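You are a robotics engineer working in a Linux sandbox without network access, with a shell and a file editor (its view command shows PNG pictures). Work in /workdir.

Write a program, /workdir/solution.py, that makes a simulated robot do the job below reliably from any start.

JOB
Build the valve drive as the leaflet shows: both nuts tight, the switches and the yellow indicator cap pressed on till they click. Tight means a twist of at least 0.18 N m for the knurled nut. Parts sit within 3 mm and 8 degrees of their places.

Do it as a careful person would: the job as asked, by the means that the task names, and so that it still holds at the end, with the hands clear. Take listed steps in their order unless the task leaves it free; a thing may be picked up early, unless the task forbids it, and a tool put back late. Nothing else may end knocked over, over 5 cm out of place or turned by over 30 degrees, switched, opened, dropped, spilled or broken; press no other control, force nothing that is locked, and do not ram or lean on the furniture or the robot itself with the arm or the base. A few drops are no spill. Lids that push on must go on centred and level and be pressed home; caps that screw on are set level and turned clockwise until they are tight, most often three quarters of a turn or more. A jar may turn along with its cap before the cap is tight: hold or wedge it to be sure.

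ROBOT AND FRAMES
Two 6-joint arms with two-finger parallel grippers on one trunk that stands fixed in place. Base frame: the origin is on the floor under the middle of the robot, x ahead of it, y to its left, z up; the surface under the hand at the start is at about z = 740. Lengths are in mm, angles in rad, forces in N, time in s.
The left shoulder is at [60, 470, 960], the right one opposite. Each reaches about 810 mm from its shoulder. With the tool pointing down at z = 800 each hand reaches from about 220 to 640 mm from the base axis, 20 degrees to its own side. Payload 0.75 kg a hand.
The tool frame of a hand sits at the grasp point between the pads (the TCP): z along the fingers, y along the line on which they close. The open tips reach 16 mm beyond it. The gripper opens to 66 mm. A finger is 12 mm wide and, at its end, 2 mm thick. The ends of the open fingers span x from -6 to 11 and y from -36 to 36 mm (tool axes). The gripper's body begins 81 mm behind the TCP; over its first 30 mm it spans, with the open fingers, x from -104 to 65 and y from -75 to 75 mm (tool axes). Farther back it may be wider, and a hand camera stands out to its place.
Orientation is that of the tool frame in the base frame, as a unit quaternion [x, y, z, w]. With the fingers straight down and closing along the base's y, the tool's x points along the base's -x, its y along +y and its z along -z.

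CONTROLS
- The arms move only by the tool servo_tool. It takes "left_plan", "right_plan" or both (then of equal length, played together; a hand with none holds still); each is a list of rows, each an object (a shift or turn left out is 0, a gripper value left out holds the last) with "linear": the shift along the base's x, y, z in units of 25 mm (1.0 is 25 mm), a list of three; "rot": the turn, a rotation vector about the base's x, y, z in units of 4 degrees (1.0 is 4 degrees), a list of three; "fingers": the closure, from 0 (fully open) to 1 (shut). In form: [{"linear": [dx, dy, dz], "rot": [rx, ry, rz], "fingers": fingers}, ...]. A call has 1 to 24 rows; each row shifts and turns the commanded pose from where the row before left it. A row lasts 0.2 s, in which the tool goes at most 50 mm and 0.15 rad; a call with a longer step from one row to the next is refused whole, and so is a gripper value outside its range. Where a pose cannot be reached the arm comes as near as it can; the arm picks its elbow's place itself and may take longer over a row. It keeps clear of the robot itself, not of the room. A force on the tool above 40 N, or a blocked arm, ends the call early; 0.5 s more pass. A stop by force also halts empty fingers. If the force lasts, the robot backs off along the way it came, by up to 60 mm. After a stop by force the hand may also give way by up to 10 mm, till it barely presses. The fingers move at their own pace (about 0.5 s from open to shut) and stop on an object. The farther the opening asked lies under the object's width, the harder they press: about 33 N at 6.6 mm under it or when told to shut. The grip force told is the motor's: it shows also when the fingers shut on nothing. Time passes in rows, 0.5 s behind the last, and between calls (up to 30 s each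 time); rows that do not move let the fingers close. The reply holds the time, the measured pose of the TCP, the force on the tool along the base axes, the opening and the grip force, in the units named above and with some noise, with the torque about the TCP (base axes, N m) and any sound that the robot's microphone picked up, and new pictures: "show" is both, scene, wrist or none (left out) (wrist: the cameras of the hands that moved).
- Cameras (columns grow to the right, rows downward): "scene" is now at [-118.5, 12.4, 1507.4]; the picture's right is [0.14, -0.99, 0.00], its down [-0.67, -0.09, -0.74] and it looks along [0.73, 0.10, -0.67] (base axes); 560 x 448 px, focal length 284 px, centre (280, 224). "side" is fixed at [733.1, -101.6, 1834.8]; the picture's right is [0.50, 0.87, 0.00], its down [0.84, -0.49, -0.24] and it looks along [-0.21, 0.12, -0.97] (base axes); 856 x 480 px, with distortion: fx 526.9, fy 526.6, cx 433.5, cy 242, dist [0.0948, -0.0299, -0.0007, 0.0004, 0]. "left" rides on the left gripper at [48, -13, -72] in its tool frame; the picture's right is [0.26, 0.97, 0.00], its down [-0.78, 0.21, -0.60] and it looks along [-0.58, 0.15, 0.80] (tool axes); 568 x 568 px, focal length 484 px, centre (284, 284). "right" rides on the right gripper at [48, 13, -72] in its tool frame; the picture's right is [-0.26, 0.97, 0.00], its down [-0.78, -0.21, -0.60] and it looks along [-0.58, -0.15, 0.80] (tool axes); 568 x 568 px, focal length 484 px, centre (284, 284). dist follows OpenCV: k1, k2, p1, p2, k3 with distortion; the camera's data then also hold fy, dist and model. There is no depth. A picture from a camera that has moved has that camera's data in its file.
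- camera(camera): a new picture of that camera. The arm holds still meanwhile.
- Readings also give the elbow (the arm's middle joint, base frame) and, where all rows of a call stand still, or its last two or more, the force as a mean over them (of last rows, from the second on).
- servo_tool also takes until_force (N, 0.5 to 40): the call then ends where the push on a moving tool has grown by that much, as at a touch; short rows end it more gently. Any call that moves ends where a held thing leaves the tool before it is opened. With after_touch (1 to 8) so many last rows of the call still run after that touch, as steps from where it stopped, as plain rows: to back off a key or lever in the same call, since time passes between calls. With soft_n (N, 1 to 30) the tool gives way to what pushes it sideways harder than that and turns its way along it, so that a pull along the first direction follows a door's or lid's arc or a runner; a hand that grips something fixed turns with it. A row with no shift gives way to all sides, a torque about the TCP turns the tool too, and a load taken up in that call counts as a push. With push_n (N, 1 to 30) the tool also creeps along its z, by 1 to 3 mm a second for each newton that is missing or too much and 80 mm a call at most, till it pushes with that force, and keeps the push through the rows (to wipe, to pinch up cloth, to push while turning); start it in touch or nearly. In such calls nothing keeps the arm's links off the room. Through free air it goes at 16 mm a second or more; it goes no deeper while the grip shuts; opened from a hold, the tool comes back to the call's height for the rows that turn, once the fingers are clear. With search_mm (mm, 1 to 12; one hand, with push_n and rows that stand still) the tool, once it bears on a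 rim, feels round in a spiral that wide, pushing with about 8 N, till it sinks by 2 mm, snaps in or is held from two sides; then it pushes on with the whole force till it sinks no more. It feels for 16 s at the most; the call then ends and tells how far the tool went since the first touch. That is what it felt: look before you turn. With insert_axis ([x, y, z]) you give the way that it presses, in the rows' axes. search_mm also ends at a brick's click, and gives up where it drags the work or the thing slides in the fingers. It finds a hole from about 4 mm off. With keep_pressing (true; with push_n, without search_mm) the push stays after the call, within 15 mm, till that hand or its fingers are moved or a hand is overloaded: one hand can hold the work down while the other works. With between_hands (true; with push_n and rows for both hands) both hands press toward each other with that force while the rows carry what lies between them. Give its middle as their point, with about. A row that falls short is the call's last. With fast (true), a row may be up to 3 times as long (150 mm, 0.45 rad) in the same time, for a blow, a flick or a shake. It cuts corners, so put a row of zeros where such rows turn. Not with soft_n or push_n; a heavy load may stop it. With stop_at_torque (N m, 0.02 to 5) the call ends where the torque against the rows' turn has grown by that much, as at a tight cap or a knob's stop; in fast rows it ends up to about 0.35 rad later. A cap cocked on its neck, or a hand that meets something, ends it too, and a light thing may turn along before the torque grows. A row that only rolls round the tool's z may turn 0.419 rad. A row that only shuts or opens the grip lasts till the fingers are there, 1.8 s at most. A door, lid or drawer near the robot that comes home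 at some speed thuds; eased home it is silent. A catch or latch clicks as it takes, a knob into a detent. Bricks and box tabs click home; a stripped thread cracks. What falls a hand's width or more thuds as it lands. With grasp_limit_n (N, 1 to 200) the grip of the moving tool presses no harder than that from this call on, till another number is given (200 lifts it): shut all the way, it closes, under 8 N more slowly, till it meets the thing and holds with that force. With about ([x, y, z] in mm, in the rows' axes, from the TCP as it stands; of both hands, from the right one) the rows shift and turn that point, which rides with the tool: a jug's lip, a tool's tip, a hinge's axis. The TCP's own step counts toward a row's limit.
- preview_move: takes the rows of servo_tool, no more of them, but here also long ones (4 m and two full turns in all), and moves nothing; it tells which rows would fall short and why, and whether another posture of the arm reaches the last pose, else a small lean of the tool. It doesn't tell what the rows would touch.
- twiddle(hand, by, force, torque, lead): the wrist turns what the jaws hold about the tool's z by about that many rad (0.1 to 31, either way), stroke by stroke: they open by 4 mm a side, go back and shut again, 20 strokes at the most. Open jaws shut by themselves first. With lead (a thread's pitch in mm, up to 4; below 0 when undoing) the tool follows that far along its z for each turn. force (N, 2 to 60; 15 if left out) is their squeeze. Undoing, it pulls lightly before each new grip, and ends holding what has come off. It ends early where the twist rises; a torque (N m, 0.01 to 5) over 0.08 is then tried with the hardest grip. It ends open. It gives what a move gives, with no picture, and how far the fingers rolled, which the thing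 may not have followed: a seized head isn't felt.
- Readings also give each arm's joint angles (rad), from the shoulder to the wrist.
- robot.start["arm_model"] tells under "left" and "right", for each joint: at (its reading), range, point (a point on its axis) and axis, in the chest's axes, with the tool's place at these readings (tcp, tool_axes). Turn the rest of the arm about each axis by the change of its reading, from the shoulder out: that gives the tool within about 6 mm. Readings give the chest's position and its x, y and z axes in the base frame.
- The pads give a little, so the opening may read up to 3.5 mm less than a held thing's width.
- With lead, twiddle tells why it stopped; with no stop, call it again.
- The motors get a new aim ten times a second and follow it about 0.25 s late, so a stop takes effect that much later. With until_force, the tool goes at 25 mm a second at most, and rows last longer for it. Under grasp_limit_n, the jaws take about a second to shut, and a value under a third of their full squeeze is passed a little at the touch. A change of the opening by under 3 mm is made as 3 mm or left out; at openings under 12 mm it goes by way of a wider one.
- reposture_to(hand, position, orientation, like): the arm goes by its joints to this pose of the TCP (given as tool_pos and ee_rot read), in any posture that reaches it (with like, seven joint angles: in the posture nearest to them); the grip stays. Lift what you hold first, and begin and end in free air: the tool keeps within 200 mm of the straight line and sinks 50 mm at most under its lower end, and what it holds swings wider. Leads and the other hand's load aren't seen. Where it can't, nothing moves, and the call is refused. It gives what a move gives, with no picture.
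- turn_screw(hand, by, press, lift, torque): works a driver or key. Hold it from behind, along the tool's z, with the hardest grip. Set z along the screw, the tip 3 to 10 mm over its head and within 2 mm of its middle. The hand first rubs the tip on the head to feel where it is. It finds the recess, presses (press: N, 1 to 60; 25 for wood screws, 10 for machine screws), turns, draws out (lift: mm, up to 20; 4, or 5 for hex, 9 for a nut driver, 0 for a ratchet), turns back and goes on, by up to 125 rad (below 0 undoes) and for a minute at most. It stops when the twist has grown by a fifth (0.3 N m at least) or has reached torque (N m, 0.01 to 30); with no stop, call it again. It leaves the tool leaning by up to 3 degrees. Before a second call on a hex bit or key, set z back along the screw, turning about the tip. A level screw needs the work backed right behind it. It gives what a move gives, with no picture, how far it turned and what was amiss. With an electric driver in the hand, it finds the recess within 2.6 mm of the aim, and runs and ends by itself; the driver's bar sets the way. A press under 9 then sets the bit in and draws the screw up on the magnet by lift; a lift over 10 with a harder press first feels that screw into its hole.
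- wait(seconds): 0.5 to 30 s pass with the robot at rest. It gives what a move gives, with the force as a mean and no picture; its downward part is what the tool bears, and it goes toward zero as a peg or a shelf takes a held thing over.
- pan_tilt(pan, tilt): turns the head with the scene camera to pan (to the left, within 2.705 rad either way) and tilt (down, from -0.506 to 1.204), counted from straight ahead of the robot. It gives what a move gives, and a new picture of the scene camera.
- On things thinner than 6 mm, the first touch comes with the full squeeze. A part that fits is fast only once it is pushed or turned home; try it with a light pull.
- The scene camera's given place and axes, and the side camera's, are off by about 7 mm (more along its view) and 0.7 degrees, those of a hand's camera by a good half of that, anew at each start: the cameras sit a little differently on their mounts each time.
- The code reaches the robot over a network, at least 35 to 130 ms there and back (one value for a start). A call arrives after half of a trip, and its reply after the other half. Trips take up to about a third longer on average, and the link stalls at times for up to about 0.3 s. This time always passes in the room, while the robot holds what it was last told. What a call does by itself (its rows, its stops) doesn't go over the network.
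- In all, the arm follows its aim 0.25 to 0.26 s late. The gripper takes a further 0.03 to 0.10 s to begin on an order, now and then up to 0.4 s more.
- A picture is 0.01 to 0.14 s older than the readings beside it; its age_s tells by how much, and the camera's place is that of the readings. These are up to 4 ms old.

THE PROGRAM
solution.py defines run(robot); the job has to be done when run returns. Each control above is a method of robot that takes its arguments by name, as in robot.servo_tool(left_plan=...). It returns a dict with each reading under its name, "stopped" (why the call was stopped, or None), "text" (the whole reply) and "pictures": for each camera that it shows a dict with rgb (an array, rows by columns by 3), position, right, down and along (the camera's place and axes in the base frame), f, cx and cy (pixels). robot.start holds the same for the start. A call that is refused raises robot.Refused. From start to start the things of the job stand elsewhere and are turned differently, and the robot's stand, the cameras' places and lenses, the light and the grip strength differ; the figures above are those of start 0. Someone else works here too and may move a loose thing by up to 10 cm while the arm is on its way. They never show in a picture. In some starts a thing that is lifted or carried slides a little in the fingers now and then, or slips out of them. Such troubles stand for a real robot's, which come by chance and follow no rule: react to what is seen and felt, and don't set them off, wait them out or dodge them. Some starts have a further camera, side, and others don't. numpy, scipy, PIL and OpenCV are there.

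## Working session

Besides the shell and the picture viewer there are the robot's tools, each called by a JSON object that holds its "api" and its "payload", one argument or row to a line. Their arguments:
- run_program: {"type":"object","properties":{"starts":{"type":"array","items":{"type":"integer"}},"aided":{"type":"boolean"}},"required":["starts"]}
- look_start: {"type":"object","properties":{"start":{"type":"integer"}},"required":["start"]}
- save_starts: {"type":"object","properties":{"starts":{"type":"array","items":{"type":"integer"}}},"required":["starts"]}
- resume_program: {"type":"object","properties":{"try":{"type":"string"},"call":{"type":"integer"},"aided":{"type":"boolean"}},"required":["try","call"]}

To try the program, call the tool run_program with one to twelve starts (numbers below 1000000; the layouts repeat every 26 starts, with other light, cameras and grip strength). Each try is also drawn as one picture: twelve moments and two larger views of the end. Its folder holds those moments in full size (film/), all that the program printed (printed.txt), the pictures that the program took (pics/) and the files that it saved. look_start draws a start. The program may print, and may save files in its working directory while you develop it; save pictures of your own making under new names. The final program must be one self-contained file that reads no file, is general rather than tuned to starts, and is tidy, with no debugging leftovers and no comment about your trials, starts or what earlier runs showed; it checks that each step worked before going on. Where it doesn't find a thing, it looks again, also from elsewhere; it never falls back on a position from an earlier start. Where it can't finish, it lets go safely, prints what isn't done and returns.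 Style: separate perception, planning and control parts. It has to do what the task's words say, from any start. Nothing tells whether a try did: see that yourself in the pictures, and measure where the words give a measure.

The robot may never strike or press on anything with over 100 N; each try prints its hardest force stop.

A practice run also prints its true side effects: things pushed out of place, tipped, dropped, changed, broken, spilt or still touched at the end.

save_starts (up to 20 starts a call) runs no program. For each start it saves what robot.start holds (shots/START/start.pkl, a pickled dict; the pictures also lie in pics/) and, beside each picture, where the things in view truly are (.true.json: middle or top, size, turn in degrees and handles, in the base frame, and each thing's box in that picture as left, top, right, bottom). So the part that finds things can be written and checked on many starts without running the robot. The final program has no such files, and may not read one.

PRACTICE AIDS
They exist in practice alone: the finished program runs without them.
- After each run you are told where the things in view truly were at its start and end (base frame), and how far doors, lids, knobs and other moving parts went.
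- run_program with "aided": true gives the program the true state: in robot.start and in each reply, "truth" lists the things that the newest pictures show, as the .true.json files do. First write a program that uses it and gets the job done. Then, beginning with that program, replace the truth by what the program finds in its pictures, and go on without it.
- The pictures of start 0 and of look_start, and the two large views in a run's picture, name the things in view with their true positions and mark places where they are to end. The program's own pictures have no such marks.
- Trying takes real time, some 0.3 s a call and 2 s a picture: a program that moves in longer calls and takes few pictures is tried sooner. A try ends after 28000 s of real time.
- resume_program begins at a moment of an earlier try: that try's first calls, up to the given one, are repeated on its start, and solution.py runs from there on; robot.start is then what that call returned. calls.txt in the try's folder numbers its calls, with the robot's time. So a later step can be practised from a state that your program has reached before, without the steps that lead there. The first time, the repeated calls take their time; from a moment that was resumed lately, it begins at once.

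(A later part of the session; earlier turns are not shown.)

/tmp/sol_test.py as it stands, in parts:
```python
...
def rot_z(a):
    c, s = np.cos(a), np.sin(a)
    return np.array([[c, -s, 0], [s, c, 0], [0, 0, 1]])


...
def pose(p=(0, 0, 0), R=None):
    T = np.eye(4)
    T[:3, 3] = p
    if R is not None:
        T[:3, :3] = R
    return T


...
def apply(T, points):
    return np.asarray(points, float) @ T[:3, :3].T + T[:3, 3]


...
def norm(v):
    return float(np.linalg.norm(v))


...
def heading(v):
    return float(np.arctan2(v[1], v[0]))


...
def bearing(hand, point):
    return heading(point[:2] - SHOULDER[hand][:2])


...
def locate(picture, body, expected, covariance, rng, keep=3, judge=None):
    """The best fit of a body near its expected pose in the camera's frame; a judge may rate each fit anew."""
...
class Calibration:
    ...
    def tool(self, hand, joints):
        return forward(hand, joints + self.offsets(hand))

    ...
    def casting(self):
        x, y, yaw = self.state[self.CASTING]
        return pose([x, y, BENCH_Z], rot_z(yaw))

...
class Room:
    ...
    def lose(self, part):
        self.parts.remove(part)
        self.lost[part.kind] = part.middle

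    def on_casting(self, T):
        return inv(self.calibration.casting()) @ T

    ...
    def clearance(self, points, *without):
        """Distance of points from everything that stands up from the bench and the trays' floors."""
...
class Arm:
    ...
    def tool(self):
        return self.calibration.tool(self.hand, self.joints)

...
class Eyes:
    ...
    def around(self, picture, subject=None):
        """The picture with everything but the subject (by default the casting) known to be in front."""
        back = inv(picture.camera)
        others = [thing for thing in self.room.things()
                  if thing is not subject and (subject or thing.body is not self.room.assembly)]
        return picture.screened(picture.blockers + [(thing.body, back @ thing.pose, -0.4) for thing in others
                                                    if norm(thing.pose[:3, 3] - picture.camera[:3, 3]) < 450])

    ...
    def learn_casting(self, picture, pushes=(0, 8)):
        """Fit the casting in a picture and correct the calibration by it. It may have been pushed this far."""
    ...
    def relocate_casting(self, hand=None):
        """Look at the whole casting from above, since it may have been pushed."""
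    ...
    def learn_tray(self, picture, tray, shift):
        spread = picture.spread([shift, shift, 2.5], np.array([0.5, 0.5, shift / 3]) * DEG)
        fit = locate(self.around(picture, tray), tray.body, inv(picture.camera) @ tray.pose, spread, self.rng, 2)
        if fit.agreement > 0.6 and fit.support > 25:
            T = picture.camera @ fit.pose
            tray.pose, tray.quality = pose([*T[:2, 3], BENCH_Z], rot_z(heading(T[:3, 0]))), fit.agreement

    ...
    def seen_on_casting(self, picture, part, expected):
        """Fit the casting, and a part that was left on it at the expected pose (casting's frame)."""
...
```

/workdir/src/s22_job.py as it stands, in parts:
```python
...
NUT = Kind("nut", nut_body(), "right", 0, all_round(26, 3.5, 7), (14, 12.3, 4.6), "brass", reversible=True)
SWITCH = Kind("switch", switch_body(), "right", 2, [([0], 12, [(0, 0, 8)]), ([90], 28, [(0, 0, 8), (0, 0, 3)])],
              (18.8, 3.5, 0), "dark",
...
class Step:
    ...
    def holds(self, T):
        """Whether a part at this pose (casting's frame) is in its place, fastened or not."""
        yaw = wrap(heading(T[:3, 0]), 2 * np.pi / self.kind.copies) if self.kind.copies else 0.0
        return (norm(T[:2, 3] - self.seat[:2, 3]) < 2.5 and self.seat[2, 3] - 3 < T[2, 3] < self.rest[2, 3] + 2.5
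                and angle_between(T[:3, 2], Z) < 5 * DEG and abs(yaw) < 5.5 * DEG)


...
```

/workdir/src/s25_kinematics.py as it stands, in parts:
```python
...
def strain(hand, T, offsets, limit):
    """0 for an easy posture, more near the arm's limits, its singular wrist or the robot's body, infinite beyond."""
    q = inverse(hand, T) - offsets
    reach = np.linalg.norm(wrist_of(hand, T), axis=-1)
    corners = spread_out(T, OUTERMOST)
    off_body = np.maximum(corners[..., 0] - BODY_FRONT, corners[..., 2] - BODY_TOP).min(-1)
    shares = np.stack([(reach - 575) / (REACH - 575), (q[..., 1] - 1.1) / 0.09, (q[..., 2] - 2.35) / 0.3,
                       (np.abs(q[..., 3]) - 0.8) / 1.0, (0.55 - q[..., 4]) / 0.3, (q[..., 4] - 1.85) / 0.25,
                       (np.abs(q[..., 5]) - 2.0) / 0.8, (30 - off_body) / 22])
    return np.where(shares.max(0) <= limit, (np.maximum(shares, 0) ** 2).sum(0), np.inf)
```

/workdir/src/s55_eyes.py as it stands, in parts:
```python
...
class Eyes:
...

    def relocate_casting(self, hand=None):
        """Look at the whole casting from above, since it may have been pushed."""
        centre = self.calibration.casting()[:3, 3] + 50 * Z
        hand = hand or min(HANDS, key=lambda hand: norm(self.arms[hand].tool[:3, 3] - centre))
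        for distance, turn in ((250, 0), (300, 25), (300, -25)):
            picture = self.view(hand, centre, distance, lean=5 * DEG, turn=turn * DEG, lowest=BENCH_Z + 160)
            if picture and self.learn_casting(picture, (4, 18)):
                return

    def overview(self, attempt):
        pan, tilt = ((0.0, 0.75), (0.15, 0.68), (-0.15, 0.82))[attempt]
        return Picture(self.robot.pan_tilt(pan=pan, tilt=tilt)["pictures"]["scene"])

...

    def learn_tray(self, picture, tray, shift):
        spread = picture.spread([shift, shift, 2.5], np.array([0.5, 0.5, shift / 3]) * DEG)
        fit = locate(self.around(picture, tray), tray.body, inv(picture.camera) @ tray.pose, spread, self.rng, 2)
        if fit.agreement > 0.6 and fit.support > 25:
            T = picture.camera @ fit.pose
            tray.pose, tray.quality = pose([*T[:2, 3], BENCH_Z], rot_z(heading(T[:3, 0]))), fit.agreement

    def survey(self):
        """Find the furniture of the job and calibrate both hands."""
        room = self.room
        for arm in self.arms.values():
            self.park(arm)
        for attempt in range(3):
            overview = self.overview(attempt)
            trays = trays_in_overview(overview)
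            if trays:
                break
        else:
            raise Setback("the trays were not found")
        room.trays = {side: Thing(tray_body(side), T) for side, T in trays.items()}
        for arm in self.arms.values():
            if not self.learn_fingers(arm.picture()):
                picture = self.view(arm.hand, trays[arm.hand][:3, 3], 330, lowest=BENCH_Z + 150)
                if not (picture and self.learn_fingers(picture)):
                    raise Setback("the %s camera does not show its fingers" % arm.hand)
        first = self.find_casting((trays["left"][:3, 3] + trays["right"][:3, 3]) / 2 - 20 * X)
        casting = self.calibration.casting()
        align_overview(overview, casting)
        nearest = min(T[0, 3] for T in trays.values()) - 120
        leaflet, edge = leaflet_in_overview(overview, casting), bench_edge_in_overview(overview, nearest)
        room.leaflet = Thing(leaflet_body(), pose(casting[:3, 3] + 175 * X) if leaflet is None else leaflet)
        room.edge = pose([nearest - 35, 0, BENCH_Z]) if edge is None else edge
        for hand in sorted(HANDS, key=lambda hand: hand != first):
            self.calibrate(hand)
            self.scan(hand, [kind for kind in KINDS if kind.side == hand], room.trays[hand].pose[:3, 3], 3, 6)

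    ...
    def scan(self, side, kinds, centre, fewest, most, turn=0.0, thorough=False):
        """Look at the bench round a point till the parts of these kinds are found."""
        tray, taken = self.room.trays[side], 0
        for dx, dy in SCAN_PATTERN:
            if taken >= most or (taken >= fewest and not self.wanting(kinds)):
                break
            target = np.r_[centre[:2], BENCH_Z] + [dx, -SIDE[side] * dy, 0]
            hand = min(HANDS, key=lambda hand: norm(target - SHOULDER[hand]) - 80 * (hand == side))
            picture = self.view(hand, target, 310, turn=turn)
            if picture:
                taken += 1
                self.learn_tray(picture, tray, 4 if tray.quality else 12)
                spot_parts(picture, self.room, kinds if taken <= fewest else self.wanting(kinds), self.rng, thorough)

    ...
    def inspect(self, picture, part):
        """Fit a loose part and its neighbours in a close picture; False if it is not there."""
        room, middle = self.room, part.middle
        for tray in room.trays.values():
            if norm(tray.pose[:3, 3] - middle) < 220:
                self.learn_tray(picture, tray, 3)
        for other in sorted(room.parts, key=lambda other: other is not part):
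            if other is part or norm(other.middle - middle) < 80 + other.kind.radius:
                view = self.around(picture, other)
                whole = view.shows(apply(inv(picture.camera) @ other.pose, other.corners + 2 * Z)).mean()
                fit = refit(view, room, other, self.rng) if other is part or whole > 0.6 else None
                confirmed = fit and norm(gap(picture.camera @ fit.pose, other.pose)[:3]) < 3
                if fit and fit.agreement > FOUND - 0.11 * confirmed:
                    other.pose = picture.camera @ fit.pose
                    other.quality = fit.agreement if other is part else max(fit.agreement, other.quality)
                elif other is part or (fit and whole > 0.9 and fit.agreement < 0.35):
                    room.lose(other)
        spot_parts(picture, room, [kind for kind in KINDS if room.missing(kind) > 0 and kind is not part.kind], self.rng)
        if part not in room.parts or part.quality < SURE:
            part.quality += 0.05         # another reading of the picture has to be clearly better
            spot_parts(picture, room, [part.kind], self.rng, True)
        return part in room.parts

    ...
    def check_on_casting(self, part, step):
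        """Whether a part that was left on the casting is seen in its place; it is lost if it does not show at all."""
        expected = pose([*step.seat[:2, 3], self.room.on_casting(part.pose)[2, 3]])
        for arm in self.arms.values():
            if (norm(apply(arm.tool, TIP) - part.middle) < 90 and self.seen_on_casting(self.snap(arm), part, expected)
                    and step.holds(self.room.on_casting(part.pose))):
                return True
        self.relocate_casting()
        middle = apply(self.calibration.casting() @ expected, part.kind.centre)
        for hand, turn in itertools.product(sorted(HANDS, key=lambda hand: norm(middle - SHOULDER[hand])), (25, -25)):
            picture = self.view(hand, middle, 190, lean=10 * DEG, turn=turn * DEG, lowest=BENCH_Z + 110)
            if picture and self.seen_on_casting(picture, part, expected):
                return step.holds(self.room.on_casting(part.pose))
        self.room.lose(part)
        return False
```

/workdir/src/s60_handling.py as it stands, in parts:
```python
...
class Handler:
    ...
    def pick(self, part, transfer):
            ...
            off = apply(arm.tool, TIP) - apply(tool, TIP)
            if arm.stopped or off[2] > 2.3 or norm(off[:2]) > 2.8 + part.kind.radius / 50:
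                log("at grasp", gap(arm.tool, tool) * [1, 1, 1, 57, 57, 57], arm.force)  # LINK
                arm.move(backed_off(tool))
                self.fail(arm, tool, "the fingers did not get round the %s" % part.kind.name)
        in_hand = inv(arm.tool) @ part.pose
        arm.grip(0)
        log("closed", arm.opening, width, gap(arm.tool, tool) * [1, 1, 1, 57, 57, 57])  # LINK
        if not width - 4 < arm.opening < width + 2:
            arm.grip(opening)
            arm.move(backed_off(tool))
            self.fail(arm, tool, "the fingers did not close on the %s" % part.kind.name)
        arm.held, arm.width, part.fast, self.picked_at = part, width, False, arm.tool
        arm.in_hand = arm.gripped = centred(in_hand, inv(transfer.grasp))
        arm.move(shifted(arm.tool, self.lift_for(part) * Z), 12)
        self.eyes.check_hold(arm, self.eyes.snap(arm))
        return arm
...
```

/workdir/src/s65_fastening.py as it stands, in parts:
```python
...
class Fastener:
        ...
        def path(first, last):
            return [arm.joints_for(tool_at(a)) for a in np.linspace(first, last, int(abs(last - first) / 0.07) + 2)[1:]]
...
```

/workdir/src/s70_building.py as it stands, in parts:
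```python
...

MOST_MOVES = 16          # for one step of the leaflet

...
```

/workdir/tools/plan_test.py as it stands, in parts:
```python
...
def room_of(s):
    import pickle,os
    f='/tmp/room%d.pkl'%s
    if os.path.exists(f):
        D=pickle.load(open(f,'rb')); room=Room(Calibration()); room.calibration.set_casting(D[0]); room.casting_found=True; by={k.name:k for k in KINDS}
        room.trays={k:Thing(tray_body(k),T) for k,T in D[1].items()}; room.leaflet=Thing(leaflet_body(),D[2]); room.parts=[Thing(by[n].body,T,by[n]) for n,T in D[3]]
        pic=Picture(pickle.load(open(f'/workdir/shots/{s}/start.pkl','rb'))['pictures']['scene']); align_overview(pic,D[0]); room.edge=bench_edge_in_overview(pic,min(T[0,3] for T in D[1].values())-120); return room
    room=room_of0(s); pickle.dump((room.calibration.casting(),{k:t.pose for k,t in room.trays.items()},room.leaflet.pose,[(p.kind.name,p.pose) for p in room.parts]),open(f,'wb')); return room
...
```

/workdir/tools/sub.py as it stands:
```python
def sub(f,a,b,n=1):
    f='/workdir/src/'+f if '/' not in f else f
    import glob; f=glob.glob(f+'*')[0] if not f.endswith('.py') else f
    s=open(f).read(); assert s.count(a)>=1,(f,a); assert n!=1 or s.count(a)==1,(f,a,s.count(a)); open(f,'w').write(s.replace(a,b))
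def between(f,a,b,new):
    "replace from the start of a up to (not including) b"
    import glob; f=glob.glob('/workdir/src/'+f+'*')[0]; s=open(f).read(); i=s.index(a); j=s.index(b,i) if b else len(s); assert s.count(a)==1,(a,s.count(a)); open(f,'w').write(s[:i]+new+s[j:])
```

```bash
cd /workdir; grep -n "def spread" -A12 src/s30_tracking.py; grep -n "def locate" -A42 src/s30_tracking.py; grep -n "def plate_body" -A22 src/s20_models.py; grep -n "def tray_body" -A18 src/s20_models.py; grep -n "^TIP\|^PLATE\|^DECK\|POST_TOP" src/s20_models.py | head; grep -n "def gripper_points" -B28 -A16 src/s20_models.py; cat tools/plan_test.py tools/rubs.py
```

```text
57:    def spread(self, shift, turn):
58-        """Covariance in the camera's axes from standard deviations in the room's."""
59-        return spread_of(shift, turn, self.camera[:3, :3].T)
60-
61-    def shows(self, points, border=3):
62-        """Which points (camera frame) are in the picture and not behind a blocker."""
63-        pixels = self.project(points)
64-        seen = (points[:, 2] > 20) & (pixels > border).all(1)
65-        seen &= (pixels < [self.width - 1 - border, self.height - 1 - border]).all(1)
66-        for body, T, margin in self.blockers:
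67-            back = inv(T)
68-            seen[seen] = ~body.hides(apply(back, points[seen]), back[:3, 3], margin)
69-        return seen
--
235:def spread_of(shift, turn, axes=np.eye(3)):
236-    """Covariance of a pose from its standard deviations along and about the given axes."""
237-    covariance = np.zeros((6, 6))
238-    covariance[:3, :3] = axes * (np.ones(3) * shift) ** 2 @ axes.T
239-    covariance[3:, 3:] = axes * (np.ones(3) * turn) ** 2 @ axes.T
240-    return covariance
241-
242-
243-def carried(covariance, lever):
244-    """Covariance of a point that lies at lever from the origin of an uncertain pose."""
245-    A = np.eye(6)
246-    A[:3, 3:] = -skew(lever)
247-    return A @ covariance @ A.T
220:def locate(picture, body, expected, covariance, rng, keep=3, judge=None):
221-    """The best fit of a body near its expected pose in the camera's frame; a judge may rate each fit anew."""
222-    prior = np.linalg.inv(covariance)
223-
224-    def merit(fit):
225-        off = gap(fit.pose, expected)
226-        return fit.agreement - 0.003 * off @ prior @ off
227-    starts = search(picture, body, expected, covariance, rng, keep)
228-    fits = [refine(picture, body, T, expected, covariance, (6, 3, 3)) for T in starts]
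229-    for fit in fits if judge else ():
230-        off = gap(fit.pose, expected)
231-        fit.agreement = judge(fit) * min(1.0, 30 / (off @ prior @ off + 1e-9))
232-    return max(fits, key=merit, default=Fit(expected))
233-
234-
235-def spread_of(shift, turn, axes=np.eye(3)):
236-    """Covariance of a pose from its standard deviations along and about the given axes."""
237-    covariance = np.zeros((6, 6))
238-    covariance[:3, :3] = axes * (np.ones(3) * shift) ** 2 @ axes.T
239-    covariance[3:, 3:] = axes * (np.ones(3) * turn) ** 2 @ axes.T
240-    return covariance
241-
242-
243-def carried(covariance, lever):
244-    """Covariance of a point that lies at lever from the origin of an uncertain pose."""
245-    A = np.eye(6)
246-    A[:3, 3:] = -skew(lever)
247-    return A @ covariance @ A.T
248-
249-
250-def rotated(matrix, R):
251-    """A covariance or information matrix in other axes."""
252-    A = np.kron(np.eye(2), R)
253-    return A @ matrix @ A.T
254-
255-
256-def edge_merits(picture, body, T, shifts, spread):
257-    """How well the body's edges match at pose T under each of these shifts (camera frame)."""
258-    _, seen, _, normals, weights = (a[::max(1, len(a) // 120)] for a in visible_edges(picture, body, T))
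259-    if len(seen) < 20:
260-        return np.full(len(shifts), -np.inf)
261-    pixels = picture.project(seen.astype(np.float32) + shifts[:, None].astype(np.float32)) + 0.5
262-    u = np.clip(pixels[..., 0], 0, picture.width - 1).astype(int)
175:def plate_body():
176-    xs, ys = (-110, 110), (-26.05, 26.05)
177-    body = Body().box(xs, ys, (0, PLATE)).rectangle(xs, ys, PLATE, (60, 16)).rectangle(xs, ys, 0, (60, 16), 0.5)
178-    for x, radius in zip(POST_X + PIN_X + (BUSH_X,), (4.3, 4.3, 2.95, 2.95, 2.95, 5.5)):
179-        body.circle(x, 0, PLATE, radius, 20, 1.5)
180-    for x, y in itertools.product((SWITCH_X - 9, SWITCH_X + 9), (-SWITCH_Y, SWITCH_Y)):
181-        body.cylinder(x, y, 1.4, PLATE, 12, 0.7).circle(x, y, PLATE, 1.4, 8, 0.5)
182-    return body.rectangle(LABEL_X, LABEL_Y, PLATE + 0.1, (24, 5))
183-
184-
185-def nut_body():
186-    body = Body().cylinder(0, 0, 12.6, 0, 14, 0.5).circle(0, 0, 14, 12.35, 48).circle(0, 0, 0, 4.3, 24)
187-    return body.circle(0, 0, 14, 4.3, 24).circle(0, 0, 0.2, 12.7, 48, 0.4)
188-
189-
190-def switch_body():
191-    xs, ys, button = (-13.75, 13.75), (-5.7, 5.7), ((-3.9, 3.9), (-2.45, 2.45))
192-    body = Body().box(xs, ys, (0, 16.7)).box(*button, (16.7, 18.8))
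193-    for z, weight in ((0, 1), (9, 0.5), (16.7, 1)):
194-        body.rectangle(xs, ys, z, (14, 6), weight)
195-    for x, y in itertools.product(xs, ys):
196-        body.line((x, y, 0), (x, y, 16.7), 9)
197-    return body.rectangle(*button, 16.7, (6, 4)).rectangle(*button, 18.8, (6, 4))
103:def tray_body(side):
104-    """The rim and the rests of a tray; its floor is left out."""
105-    body = Body()
106-    for s in (-1, 1):
107-        body.box((s * 101, s * 105), (-119, 119), (0, TRAY_RIM)).box((-105, 105), (s * 115, s * 119), (0, TRAY_RIM))
108-        if side == "right":
109-            xs, ys = (37, 89), (s * 67, s * 75)
110-            body.box(xs, ys, (0, RIB_TOP)).rectangle(xs, ys, RIB_TOP, (12, 2))
111-    if side == "left":
112-        body.cylinder(67, -79, 8.4, 0, TUBE_TOP).circle(67, -79, TUBE_TOP, 8.4, 16).circle(67, -79, TUBE_TOP, 5.5, 16)
113-    body.rectangle((-105, 105), (-119, 119), TRAY_RIM, (36, 40))
114-    return body.rectangle((-101, 101), (-115, 115), TRAY_RIM, (24, 26), 0.4)
115-
116-
117-@functools.lru_cache(None)
118-def tray_relief(side):
119-    """The tray's heights on a millimetre grid that reaches 125 mm from its middle."""
120-    cells = np.stack(np.meshgrid(np.arange(-125, 126), np.arange(-125, 126), [0], indexing="ij"), -1)[:, :, 0]
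121-    relief = TRAY_FLOOR * (np.abs(cells[..., :2]) <= [105, 119]).all(-1)
10:TIP = np.array([4.2, 0.0, 16.0])         # middle of the fingertips in the tool frame
70:DECK = 24.0
73:RING_TOP, PIN_TOP, BUSH_TOP, POST_TOP = 29.0, 81.0, 65.0, 95.0
98:        body.cylinder(x, 0, 3.8, 22.5, POST_TOP - 1)
99:        body.circle(x, 0, DECK, 3.8, 12).circle(x, 0, POST_TOP - 1.2, 3.8, 12, 0.5)
22-
23-
24-def fingers_body(opening):
25-    body = Body()
26-    for side in (-1, 1):
27-        def at(x, back, out=0.0):
28-            return finger_point(side, opening, x, back, out)
29-        body.line(at(9.2, 0), at(-0.8, 0), 8, 1.5)
30-        body.line(at(-0.8, 0), at(-17.8, 50), 24)
31-        body.line(at(9.2, 0), at(19.2, 50), 16, 0.5)
32-        body.line(at(9.2, 0, 1.6), at(19.2, 50, 18.6), 24)
33-        body.line(at(3.1, 18), at(8.8, 46), 12, 0.5)
34-        body.line(at(3.1, 18), at(-6.6, 46), 12, 0.5)
35-    return body
36-
37-
38-def finger_solids(opening):
39-    body = Body()
40-    for side in (-1, 1):
41-        def section(xs, back, thick):
42-            return [finger_point(side, opening, x, back, out) for x in xs for out in (0, thick)]
43-        body.hull(section((-0.8, 9.2), 0, 1.6) + section((-26.3, 24.2), 75, 27))
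44-        body.hull(section((10, 21.5), 59, 23) + section((10, 29), 64, 26)
45-                  + section((10, 33), 72, 28) + section((10, 33), 85, 28))
46-    return body
47-
48-
49-@functools.lru_cache(64)
50:def gripper_points(hand, opening):
51-    """Points on the skin of the fingers and of the gripper's body (tool frame)."""
52-    fingers, body = [], []
53-    for side in (-1, 1):
54-        for back in (0, 3, 7, 12, 18, 24, 30, 36, 43, 50, 57, 64, 72):
55-            front, width, thick = 9.2 + 0.33 * back, 10 + 0.67 * back, 1.6 + 0.34 * back
56-            fingers += [finger_point(side, opening, front, back, out) for out in np.linspace(0, thick, 2 + back // 20)]
57-            fingers += [finger_point(side, opening, front - width * share ** 1.4, back, out)
58-                        for share in np.linspace(0, 1, 3 + back // 24)[1:] for out in (0, thick)]
59-    rail = (-24, 34), (-75, 75), (-104, -80)
60-    camera = (38, 64), (13 * SIDE[hand] - 13, 13 * SIDE[hand] + 13), (-97, -71)
61-    bracket = (-108, -58), (-26, 26), (-140, -99)
62-    for xs, ys, zs in (rail, camera, bracket):
63-        grid = [np.linspace(a, b, int((b - a) / 13) + 1) for a, b in (xs, ys)]
64-        body += [(x, y, z) for x in grid[0] for y in grid[1] for z in zs if z == zs[1] or x in xs or y in ys]
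65-    return np.array(fingers), np.array(body)
66-
import sys,time; sys.path.insert(0,'/workdir/src'); sys.path.insert(0,'/workdir/tools')
from s45_planning import *
import json,glob
def things(s):
    th={}
    for f in glob.glob(f'/workdir/shots/{s}/pics/*.true.json'):
        for t in json.load(open(f))['things']: th[(t['name'],tuple(t['centre']))]=t
    return list(th.values())
NAMES={'drive motor':MOTOR,'small gear':GEARS[0],'medium gear':GEARS[1],'large gear':GEARS[2],'output wheel':WHEEL,'top plate':TOP_PLATE,'spacer sleeve':SLEEVE,'knurled nut':NUT,'limit switch':SWITCH,'indicator cap':CAP}
def room_of(s):
    import pickle,os
    f='/tmp/room%d.pkl'%s
    if os.path.exists(f):
        D=pickle.load(open(f,'rb')); room=Room(Calibration()); room.calibration.set_casting(D[0]); room.casting_found=True; by={k.name:k for k in KINDS}
        room.trays={k:Thing(tray_body(k),T) for k,T in D[1].items()}; room.leaflet=Thing(leaflet_body(),D[2]); room.parts=[Thing(by[n].body,T,by[n]) for n,T in D[3]]
        pic=Picture(pickle.load(open(f'/workdir/shots/{s}/start.pkl','rb'))['pictures']['scene']); align_overview(pic,D[0]); room.edge=bench_edge_in_overview(pic,min(T[0,3] for T in D[1].values())-120); return room
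    room=room_of0(s); pickle.dump((room.calibration.casting(),{k:t.pose for k,t in room.trays.items()},room.leaflet.pose,[(p.kind.name,p.pose) for p in room.parts]),open(f,'wb')); return room
def room_of0(s):
    cal=Calibration(); room=Room(cal); cams=list(CAMS); rng=np.random.default_rng(s)
    for t in things(s):
        if 'casting' in t['name']: cal.set_casting(pose(t['centre'],rot_z(t['yaw']*DEG))); room.casting_found=True; continue
        k=NAMES.get(t['name']) or cams.pop(); R=rot_z(t['yaw']*DEG)
        if k is SWITCH and t['tilt']>45: R=R@rot_x(np.pi/2)
        room.parts.append(Thing(k.body,pose(np.array(t['centre'])-R[:,2]*t['size'][2]/2,R),k))
    c=cal.casting()[:3,3]
    for side in HANDS: room.trays[side]=Thing(tray_body(side),pose([c[0],c[1]-SIDE[side]*280,740]))
    import pickle
    st=pickle.load(open(f'/workdir/shots/{s}/start.pkl','rb')); pic=Picture(st['pictures']['scene']); tr=trays_in_overview(pic)
    seen=sweep(pic,casting_body(),c,(54,54),3,[heading(cal.casting()[:3,0])],2,1); drift=c-seen[0][:3,3]
    for side,T in tr.items(): room.trays[side].pose=shifted(T,drift)
    if not tr: print('no trays')
    for side,tray in room.trays.items():   # nudge the trays so that they agree with the parts
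        def bad(T):
            tray.pose=T; b=0
            for p in room.parts:
                pts=apply(p.pose,p.corners if p.kind is not TOP_PLATE else lattice(range(-110,111,4),(-26,0,26),[0])); 
                if p.kind is WHEEL: b+=.2*norm(apply(inv(T),p.middle)[:2]-[67,-79])*(side=='left'); continue
                b+=max((room.ground(pts)-pts[:,2]).max()-1.2,0)+max((pts[:,2]-room.ground(pts)).min()-1.5,0)
            return b
        T0=tray.pose; tray.pose=min((nudged(T0,np.r_[x,y,0,0,0,a*DEG]) for x in range(-12,13,4) for y in range(-12,13,4) for a in (-2,0,2)),key=lambda T:bad(T)+.02*norm(gap(T,T0)[:3]))
    room.leaflet=Thing(leaflet_body(),pose([max(c[0]+190,room.trays['right'].pose[0,3]+190),c[1]+30,740]))
    return room
if __name__=='__main__':
  for s in map(int,sys.argv[1:] or range(26)):
    room=room_of(s); P=Planner(room); out=[]; t0=time.time()
    for step in STEPS:
        L=room.of_kind(step.kind)
        if not L: out.append('?'); continue
        part=L[0]; seat=room.calibration.casting()@step.rest; o=''
        for k in range(4):
            tr=P.transfer(part,seat)
            if tr is None: o+='X'; break
            T=tr.goal@tr.grasp; o+='%s%d'%(tr.hand[0].upper(),round(np.degrees(np.arcsin(np.clip(-T[2,0],-1,1))))); part.pose=tr.goal
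            if tr.seated: break
        if step.kind is NUT:
            seat=room.calibration.casting()@step.seat; st=P.stroke(part,seat); o+='[%s]'%(st and round(st[2]/DEG))
            if (not st or st[2]<2.1) and hasattr(P,'rolling'):
                r=P.rolling(part,seat); o+='r%s'%(r and round(angle_between(r[1][:3,2],-Z)/DEG))
        part.pose=seat
        if step.kind in PRESSED and not P.pressing(part): o+='!'
        out.append(o); room.fit(step,part)
    print(s,'%.0fs'%(time.time()-t0),' '.join(out),flush=True)
"rubs.py RUN: where the fingertips are, relative to the nut, at the end of each rubbing call (along, across, over the plate)"
import sys; sys.path.insert(0,'/workdir/dev')
from logs import *
run=int(sys.argv[1])
for D in ([load(run,int(s)) for s in sys.argv[2:]] or load(run)):
    cal=Calibration(); line=None
    for c in D['calls']:
        ks=[k for k in c['kw'] if k.endswith('_plan')]
        if not ks or 'roll_down' not in c['stack']: continue
        h=ks[0][:-5]; cal.state=c['state']; T=cal.tool(h,inverse(h,reading(c,h))); C=cal.casting(); tip=apply(T,TIP)
        post=min((apply(C,[x,0,PLATE_TOP]) for x in POST_X),key=lambda p:norm(p-tip)); way=unit(T[:3,2]*[1,1,0]); d=tip-post
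        lean=angle_between(T[:3,2],-Z); v='%.0f,%.0f,%.0f'%(d@way,d@np.cross(Z,way),d[2]-5*np.sin(lean))
        if 'grip' in c['stack']:
            if line: print(line)
            hh=[l for l in D['notes'] if ' roll ' in l and int(l.split()[0])<c['n']][-1].split()[3]
            line='%d %d %s h%s start %s:'%(D['start'],c['n'],h[0],hh,v)
        elif 'rub' in c['stack']: line+=(' [%s]' if len(c['kw'][ks[0]])==24 else ' %s')%v+('!' if c['r']['stopped'] else '')
    if line: print(line)
```

```bash
cd /workdir; cp -r src /tmp/src_pre27; (time python3 tools/mock.py > /tmp/mock_before.txt 2>&1); cat /tmp/mock_before.txt | cut -c1-220
```

```text
Still running in the background as job /tmp/bash_jobs.1000/c7211a79b0e6 (pid 11072).
```

```bash
cd /workdir; cat > /tmp/e1.py <<'EOF'
import sys; sys.path.insert(0,'/workdir/tools')
from sub import *
# 2 holds
sub('s22','norm(T[:2, 3] - self.seat[:2, 3]) < 2.5 and self.seat[2, 3] - 3 < T[2, 3]','norm(T[:2, 3] - self.seat[:2, 3]) < 4 and self.seat[2, 3] - 4 < T[2, 3]')
sub('s22','[([0], 12, [(0, 0, 8)]), ([90], 28, [(0, 0, 8), (0, 0, 3)])]','[([0], 12, [(0, 0, 8)]), ([90], 28, [(0, 0, z) for z in (8, 3, -2)])]')
# 5 reach
sub('s25','''    shares = np.stack([(reach - 575) / (REACH - 575), (q[..., 1] - 1.1) / 0.09, (q[..., 2] - 2.35) / 0.3,
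                       (np.abs(q[..., 3]) - 0.8) / 1.0, (0.55 - q[..., 4]) / 0.3, (q[..., 4] - 1.85) / 0.25,
                       (np.abs(q[..., 5]) - 2.0) / 0.8, (30 - off_body) / 22])''',
'''    shares = np.stack([1 + (reach - REACH) / np.where(reach < REACH, 23, 15), (q[..., 1] - 1.1) / 0.09,
                       (q[..., 2] - 2.35) / 0.3, (np.abs(q[..., 3]) - 0.8) / 1.0, (0.55 - q[..., 4]) / 0.3,
                       (q[..., 4] - 1.85) / 0.25, (np.abs(q[..., 5]) - 2.0) / 0.8, (30 - off_body) / 22])''')
# 1 check_on_casting
between('s55','    def relocate_casting','    def overview','''    def relocate_casting(self, hand=None):
        """Look at the whole casting from above, since it may have been pushed; the picture that shows it, if any."""
        centre = self.calibration.casting()[:3, 3] + 50 * Z
        hand = hand or min(HANDS, key=lambda hand: norm(self.arms[hand].tool[:3, 3] - centre))
        for distance, turn in ((250, 0), (300, 25), (300, -25)):
            picture = self.view(hand, centre, distance, lean=5 * DEG, turn=turn * DEG, lowest=BENCH_Z + 160)
            if picture and self.learn_casting(picture, (4, 18)):
                return picture
        return None

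''')
between('s55','        self.relocate_casting()\n        middle',None,'''        whole = self.relocate_casting()
        middle = apply(self.calibration.casting() @ expected, part.kind.centre)
        hands = sorted(HANDS, key=lambda hand: norm(middle - SHOULDER[hand]))
        closer = (self.view(hand, middle, distance, lean=10 * DEG, turn=turn * DEG, lowest=BENCH_Z + 110)
                  for distance, hand, turn in itertools.product((190, 270), hands, (25, -25)))
        for picture in itertools.chain(itertools.islice(filter(None, closer), 4), filter(None, [whole])):
            if self.seen_on_casting(picture, part, expected):
                return step.holds(self.room.on_casting(part.pose))
        self.room.lose(part)
        return False
''')
# 3 learn_tray
between('s55','    def learn_tray','    def survey','''    def learn_tray(self, picture, tray):
        """Fit a tray in a picture; where it does not match at its place, it may have been pushed."""
        view, expected = self.around(picture, tray), inv(picture.camera) @ tray.pose
        for shift in (5, 14) if tray.quality else (14,):
            spread = picture.spread([shift, shift, 1.0 if tray.quality else 2.5], np.array([0.5, 0.5, shift / 3]) * DEG)
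            fit = locate(view, tray.body, expected, spread, self.rng, 2)
            if (fit.agreement > 0.6 and fit.support > 25) or (shift == 5 and fit.agreement > 0.68 and fit.support > 12):
                T = picture.camera @ fit.pose
                tray.pose, tray.quality = pose([*T[:2, 3], BENCH_Z], rot_z(heading(T[:3, 0]))), fit.agreement
            if fit.agreement > 0.55 or fit.support < 25 * fit.agreement:
                break

''')
sub('s55','self.learn_tray(picture, tray, 4 if tray.quality else 12)','self.learn_tray(picture, tray)')
sub('s55','self.learn_tray(picture, tray, 3)','self.learn_tray(picture, tray)')
# 4
sub('s60','if not width - 4 < arm.opening < width + 2:','if not width - 4 < arm.opening < width + 0.3:')
sub('s70','MOST_MOVES = 16 ','MOST_MOVES = 20 ')
EOF
python3 /tmp/e1.py; grep -h " closed " runs/02[36]_*/notes.txt | awk '{printf "%s %.1f\n",$5,$4-$5}' | sort -n | awk '{a[$1]=a[$1]" "$2} END{for(k in a){n=split(a[k],v," "); mn=99;mx=-99; for(i=1;i<=n;i++){if(v[i]+0<mn)mn=v[i]+0; if(v[i]+0>mx)mx=v[i]+0}; print k,n,mn,mx}}' | sort -n; cat /tmp/mock_before.txt | cut -c1-200
```

```text
10 20 -1.6 -1.1
11 65 -1.4 -0.9
12 7 -1.1 -0.8
18 42 -1.5 -1
23.00 11 -1.8 -1.2
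26 55 -2.9 0.6
27.20 23 -1.7 -1.1
28 58 -1.8 -0.6
52 31 -0.9 -0.2
0 The valve drive is built.
   635s cpu 15 moves 15 [('right', 297, 0, None), ('left', 42, 48, 44)] []
1 The valve drive is built.
   737s cpu 16 moves 15 [('left', 105, 36, 52), ('left', 297, 16, None)] []
2 The valve drive is built.
   887s cpu 27 moves 19 [('left', 297, 16, None), ('left', 297, 16, None)] []
3 The valve drive is built.
   789s cpu 27 moves 19 [('left', 297, 16, None), ('right', 93, 36, 44)] []
4 The valve drive is built.
   739s cpu 24 moves 18 [('right', 297, 0, None), ('left', 24, 56, 56)] []
5 The valve drive is built.
   778s cpu 26 moves 18 [('left', 297, 16, None), ('left', 36, 36, 48)] []
6 The valve drive is built.
   796s cpu 33 moves 23 [('right', 93, 44, 48), ('left', 165, 16, 44)] []
7 The valve drive is built.
   776s cpu 22 moves 22 [('right', 75, 44, 44), ('right', 297, 0, None)] []
8 Stopped: no hand can bring the switch to its seat
Not done: switch, green cam, orange cam, indicator cap
   774s cpu 55 moves 14 [('left', 111, 36, 48), ('left', 297, 16, None)] ['no hand can bring the switch to its seat']
9 The valve drive is built.
   802s cpu 25 moves 19 [('left', 297, 16, None), ('left', 168, 16, 44)] []
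10 The valve drive is built.
   664s cpu 17 moves 17 [('left', 297, 0, None), ('right', 297, 0, None)] []
11 The valve drive is built.
   796s cpu 34 moves 19 [('left', 297, 16, None), ('left', 150, 20, 48)] []
12 The valve drive is built.
   842s cpu 31 moves 21 [('left', 297, 16, None), ('left', 117, 24, 44)] []
13 The valve drive is built.
   898s cpu 25 moves 22 [('left', 90, 40, 48), ('left', 297, 16, None)] []
14 The valve drive is built.
   829s cpu 25 moves 22 [('left', 297, 0, None), ('left', 24, 48, 48)] []
15 The valve drive is built.
   656s cpu 17 moves 17 [('left', 75, 48, 48), ('right', 297, 0, None)] []
16 The valve drive is built.
   756s cpu 25 moves 18 [('left', 93, 40, 44), ('left', 297, 16, None)] []
17 Stopped: no hand can bring the switch to its seat
Not done: switch, green cam, orange cam, indicator cap
   656s cpu 44 moves 12 [('left', 297, 0, None), ('right', 33, 48, 48)] ['no hand can bring the switch to its seat']
18 The valve drive is built.
   894s cpu 23 moves 20 [('right', 132, 28, 48), ('left', 12, 64, 60)] []
19 The valve drive is built.
   805s cpu 38 moves 22 [('right', 297, 0, None), ('left', 102, 24, 48)] []
```

```bash
cd /workdir; sleep 120; tail -12 /tmp/mock_before.txt | cut -c1-200; cat > /tmp/lay.py <<'EOF'
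import sys; sys.path.insert(0,'/workdir/tools')
from plan_test import *
np.set_printoptions(precision=1,suppress=True,linewidth=200)
for s in map(int,sys.argv[1:]):
    room=room_of(s); print(s,'casting',room.calibration.casting()[:3,3],round(heading(room.calibration.casting()[:3,0])/DEG),{k:(t.pose[:2,3],round(heading(t.pose[:3,0])/DEG)) for k,t in room.trays.items()})
    for p in room.parts:
        if p.kind in (SWITCH,TOP_PLATE): print('  ',p.kind.name,p.middle,'in tray',apply(inv(room.trays['right'].pose),p.middle),'yaw',round(heading(p.pose[:3,0])/DEG),'up',p.pose[:3,2],'reach',[round(norm((p.middle-SHOULDER[h])[:2])) for h in HANDS],[round(bearing(h,p.middle)/DEG) for h in HANDS],'clear',room.clearance(apply(p.pose,p.corners),p).min().round(1))
EOF
python3 /tmp/lay.py 8 17 11 25
```

```text
19 The valve drive is built.
   805s cpu 38 moves 22 [('right', 297, 0, None), ('left', 102, 24, 48)] []
20 The valve drive is built.
   631s cpu 13 moves 15 [('right', 108, 40, 48), ('right', 297, 0, None)] []
21 The valve drive is built.
   847s cpu 29 moves 22 [('left', 138, 24, 48), ('left', 297, 16, None)] []
22 The valve drive is built.
   760s cpu 24 moves 19 [('right', 297, 16, None), ('right', 27, 44, 48)] []
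23 The valve drive is built.
   792s cpu 27 moves 18 [('left', 297, 16, None), ('left', 144, 24, 56)] []
24 The valve drive is built.
   804s cpu 22 moves 20 [('right', 153, 20, 48), ('right', 297, 16, None)] []
8 casting [507. 130. 740.] 165 {'left': (array([495.5, 388.6]), -1), 'right': (array([ 511.9, -143.7]), -2)}
   top plate [ 631.  -126.   755.5] in tray [118.4  22.2  15.5] yaw 4 up [0. 0. 1.] reach [825, 667] [-46, 31] clear 2.3
   switch [ 469.1 -295.1  746. ] in tray [ -37.1 -152.9    6. ] yaw -150 up [-0.5  0.9  0. ] reach [868, 445] [-62, 23] clear 20.4
   switch [ 397.9 -270.   746. ] in tray [-109.1 -130.4    6. ] yaw 70 up [ 0.9 -0.3  0. ] reach [813, 393] [-65, 31] clear 0.6
17 casting [497.  11. 740.] -13 {'left': (array([527.9, 308.7]), -2), 'right': (array([ 513.6, -266.4]), -3)}
   top plate [ 577.  -250.   760.5] in tray [62.5 19.6 20.5] yaw -90 up [0. 0. 1.] reach [886, 562] [-54, 23] clear 6.9
   switch [ 442.  -148.1  751. ] in tray [-77.6 114.5  11. ] yaw 172 up [0.1 1.  0. ] reach [727, 500] [-58, 40] clear 1.6
   switch [ 506.1 -403.   746. ] in tray [  -0.5 -136.8    6. ] yaw -107 up [-1.   0.3  0. ] reach [980, 451] [-63, 9] clear 2.7
11 casting [455.  82. 740.] 17 {'left': (array([525.6, 318.6]), 1), 'right': (array([ 507.8, -237.1]), -2)}
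   top plate [ 600.  -209.   759.5] in tray [91.1 31.3 19.5] yaw 113 up [0. 0. 1.] reach [868, 600] [-52, 26] clear 4.5
   switch [ 440.  -267.   753.9] in tray [-66.8 -32.2  13.9] yaw -90 up [0. 0. 1.] reach [829, 431] [-63, 28] clear 28.1
   switch [ 500.9 -399.9  746. ] in tray [  -1.2 -163.     6. ] yaw 39 up [ 0.6 -0.8  0. ] reach [975, 446] [-63, 9] clear 27.8
25 casting [494. 187. 740.] -91 {'left': (array([514.7, 457.7]), 1), 'right': (array([513.2, -95.9]), -2)}
   top plate [ 634.  -169.   755.5] in tray [123.  -69.4  15.5] yaw -59 up [0. 0. 1.] reach [859, 648] [-48, 28] clear 5.3
   switch [ 452.1 -254.9  746. ] in tray [ -56.3 -160.8    6. ] yaw -31 up [-0.5 -0.9  0. ] reach [824, 447] [-62, 29] clear 26.9
   switch [428.9  -5.  751. ] in tray [-87.1  88.3  11. ] yaw 73 up [ 1.  -0.3  0. ] reach [601, 594] [-52, 52] clear 1.3
```

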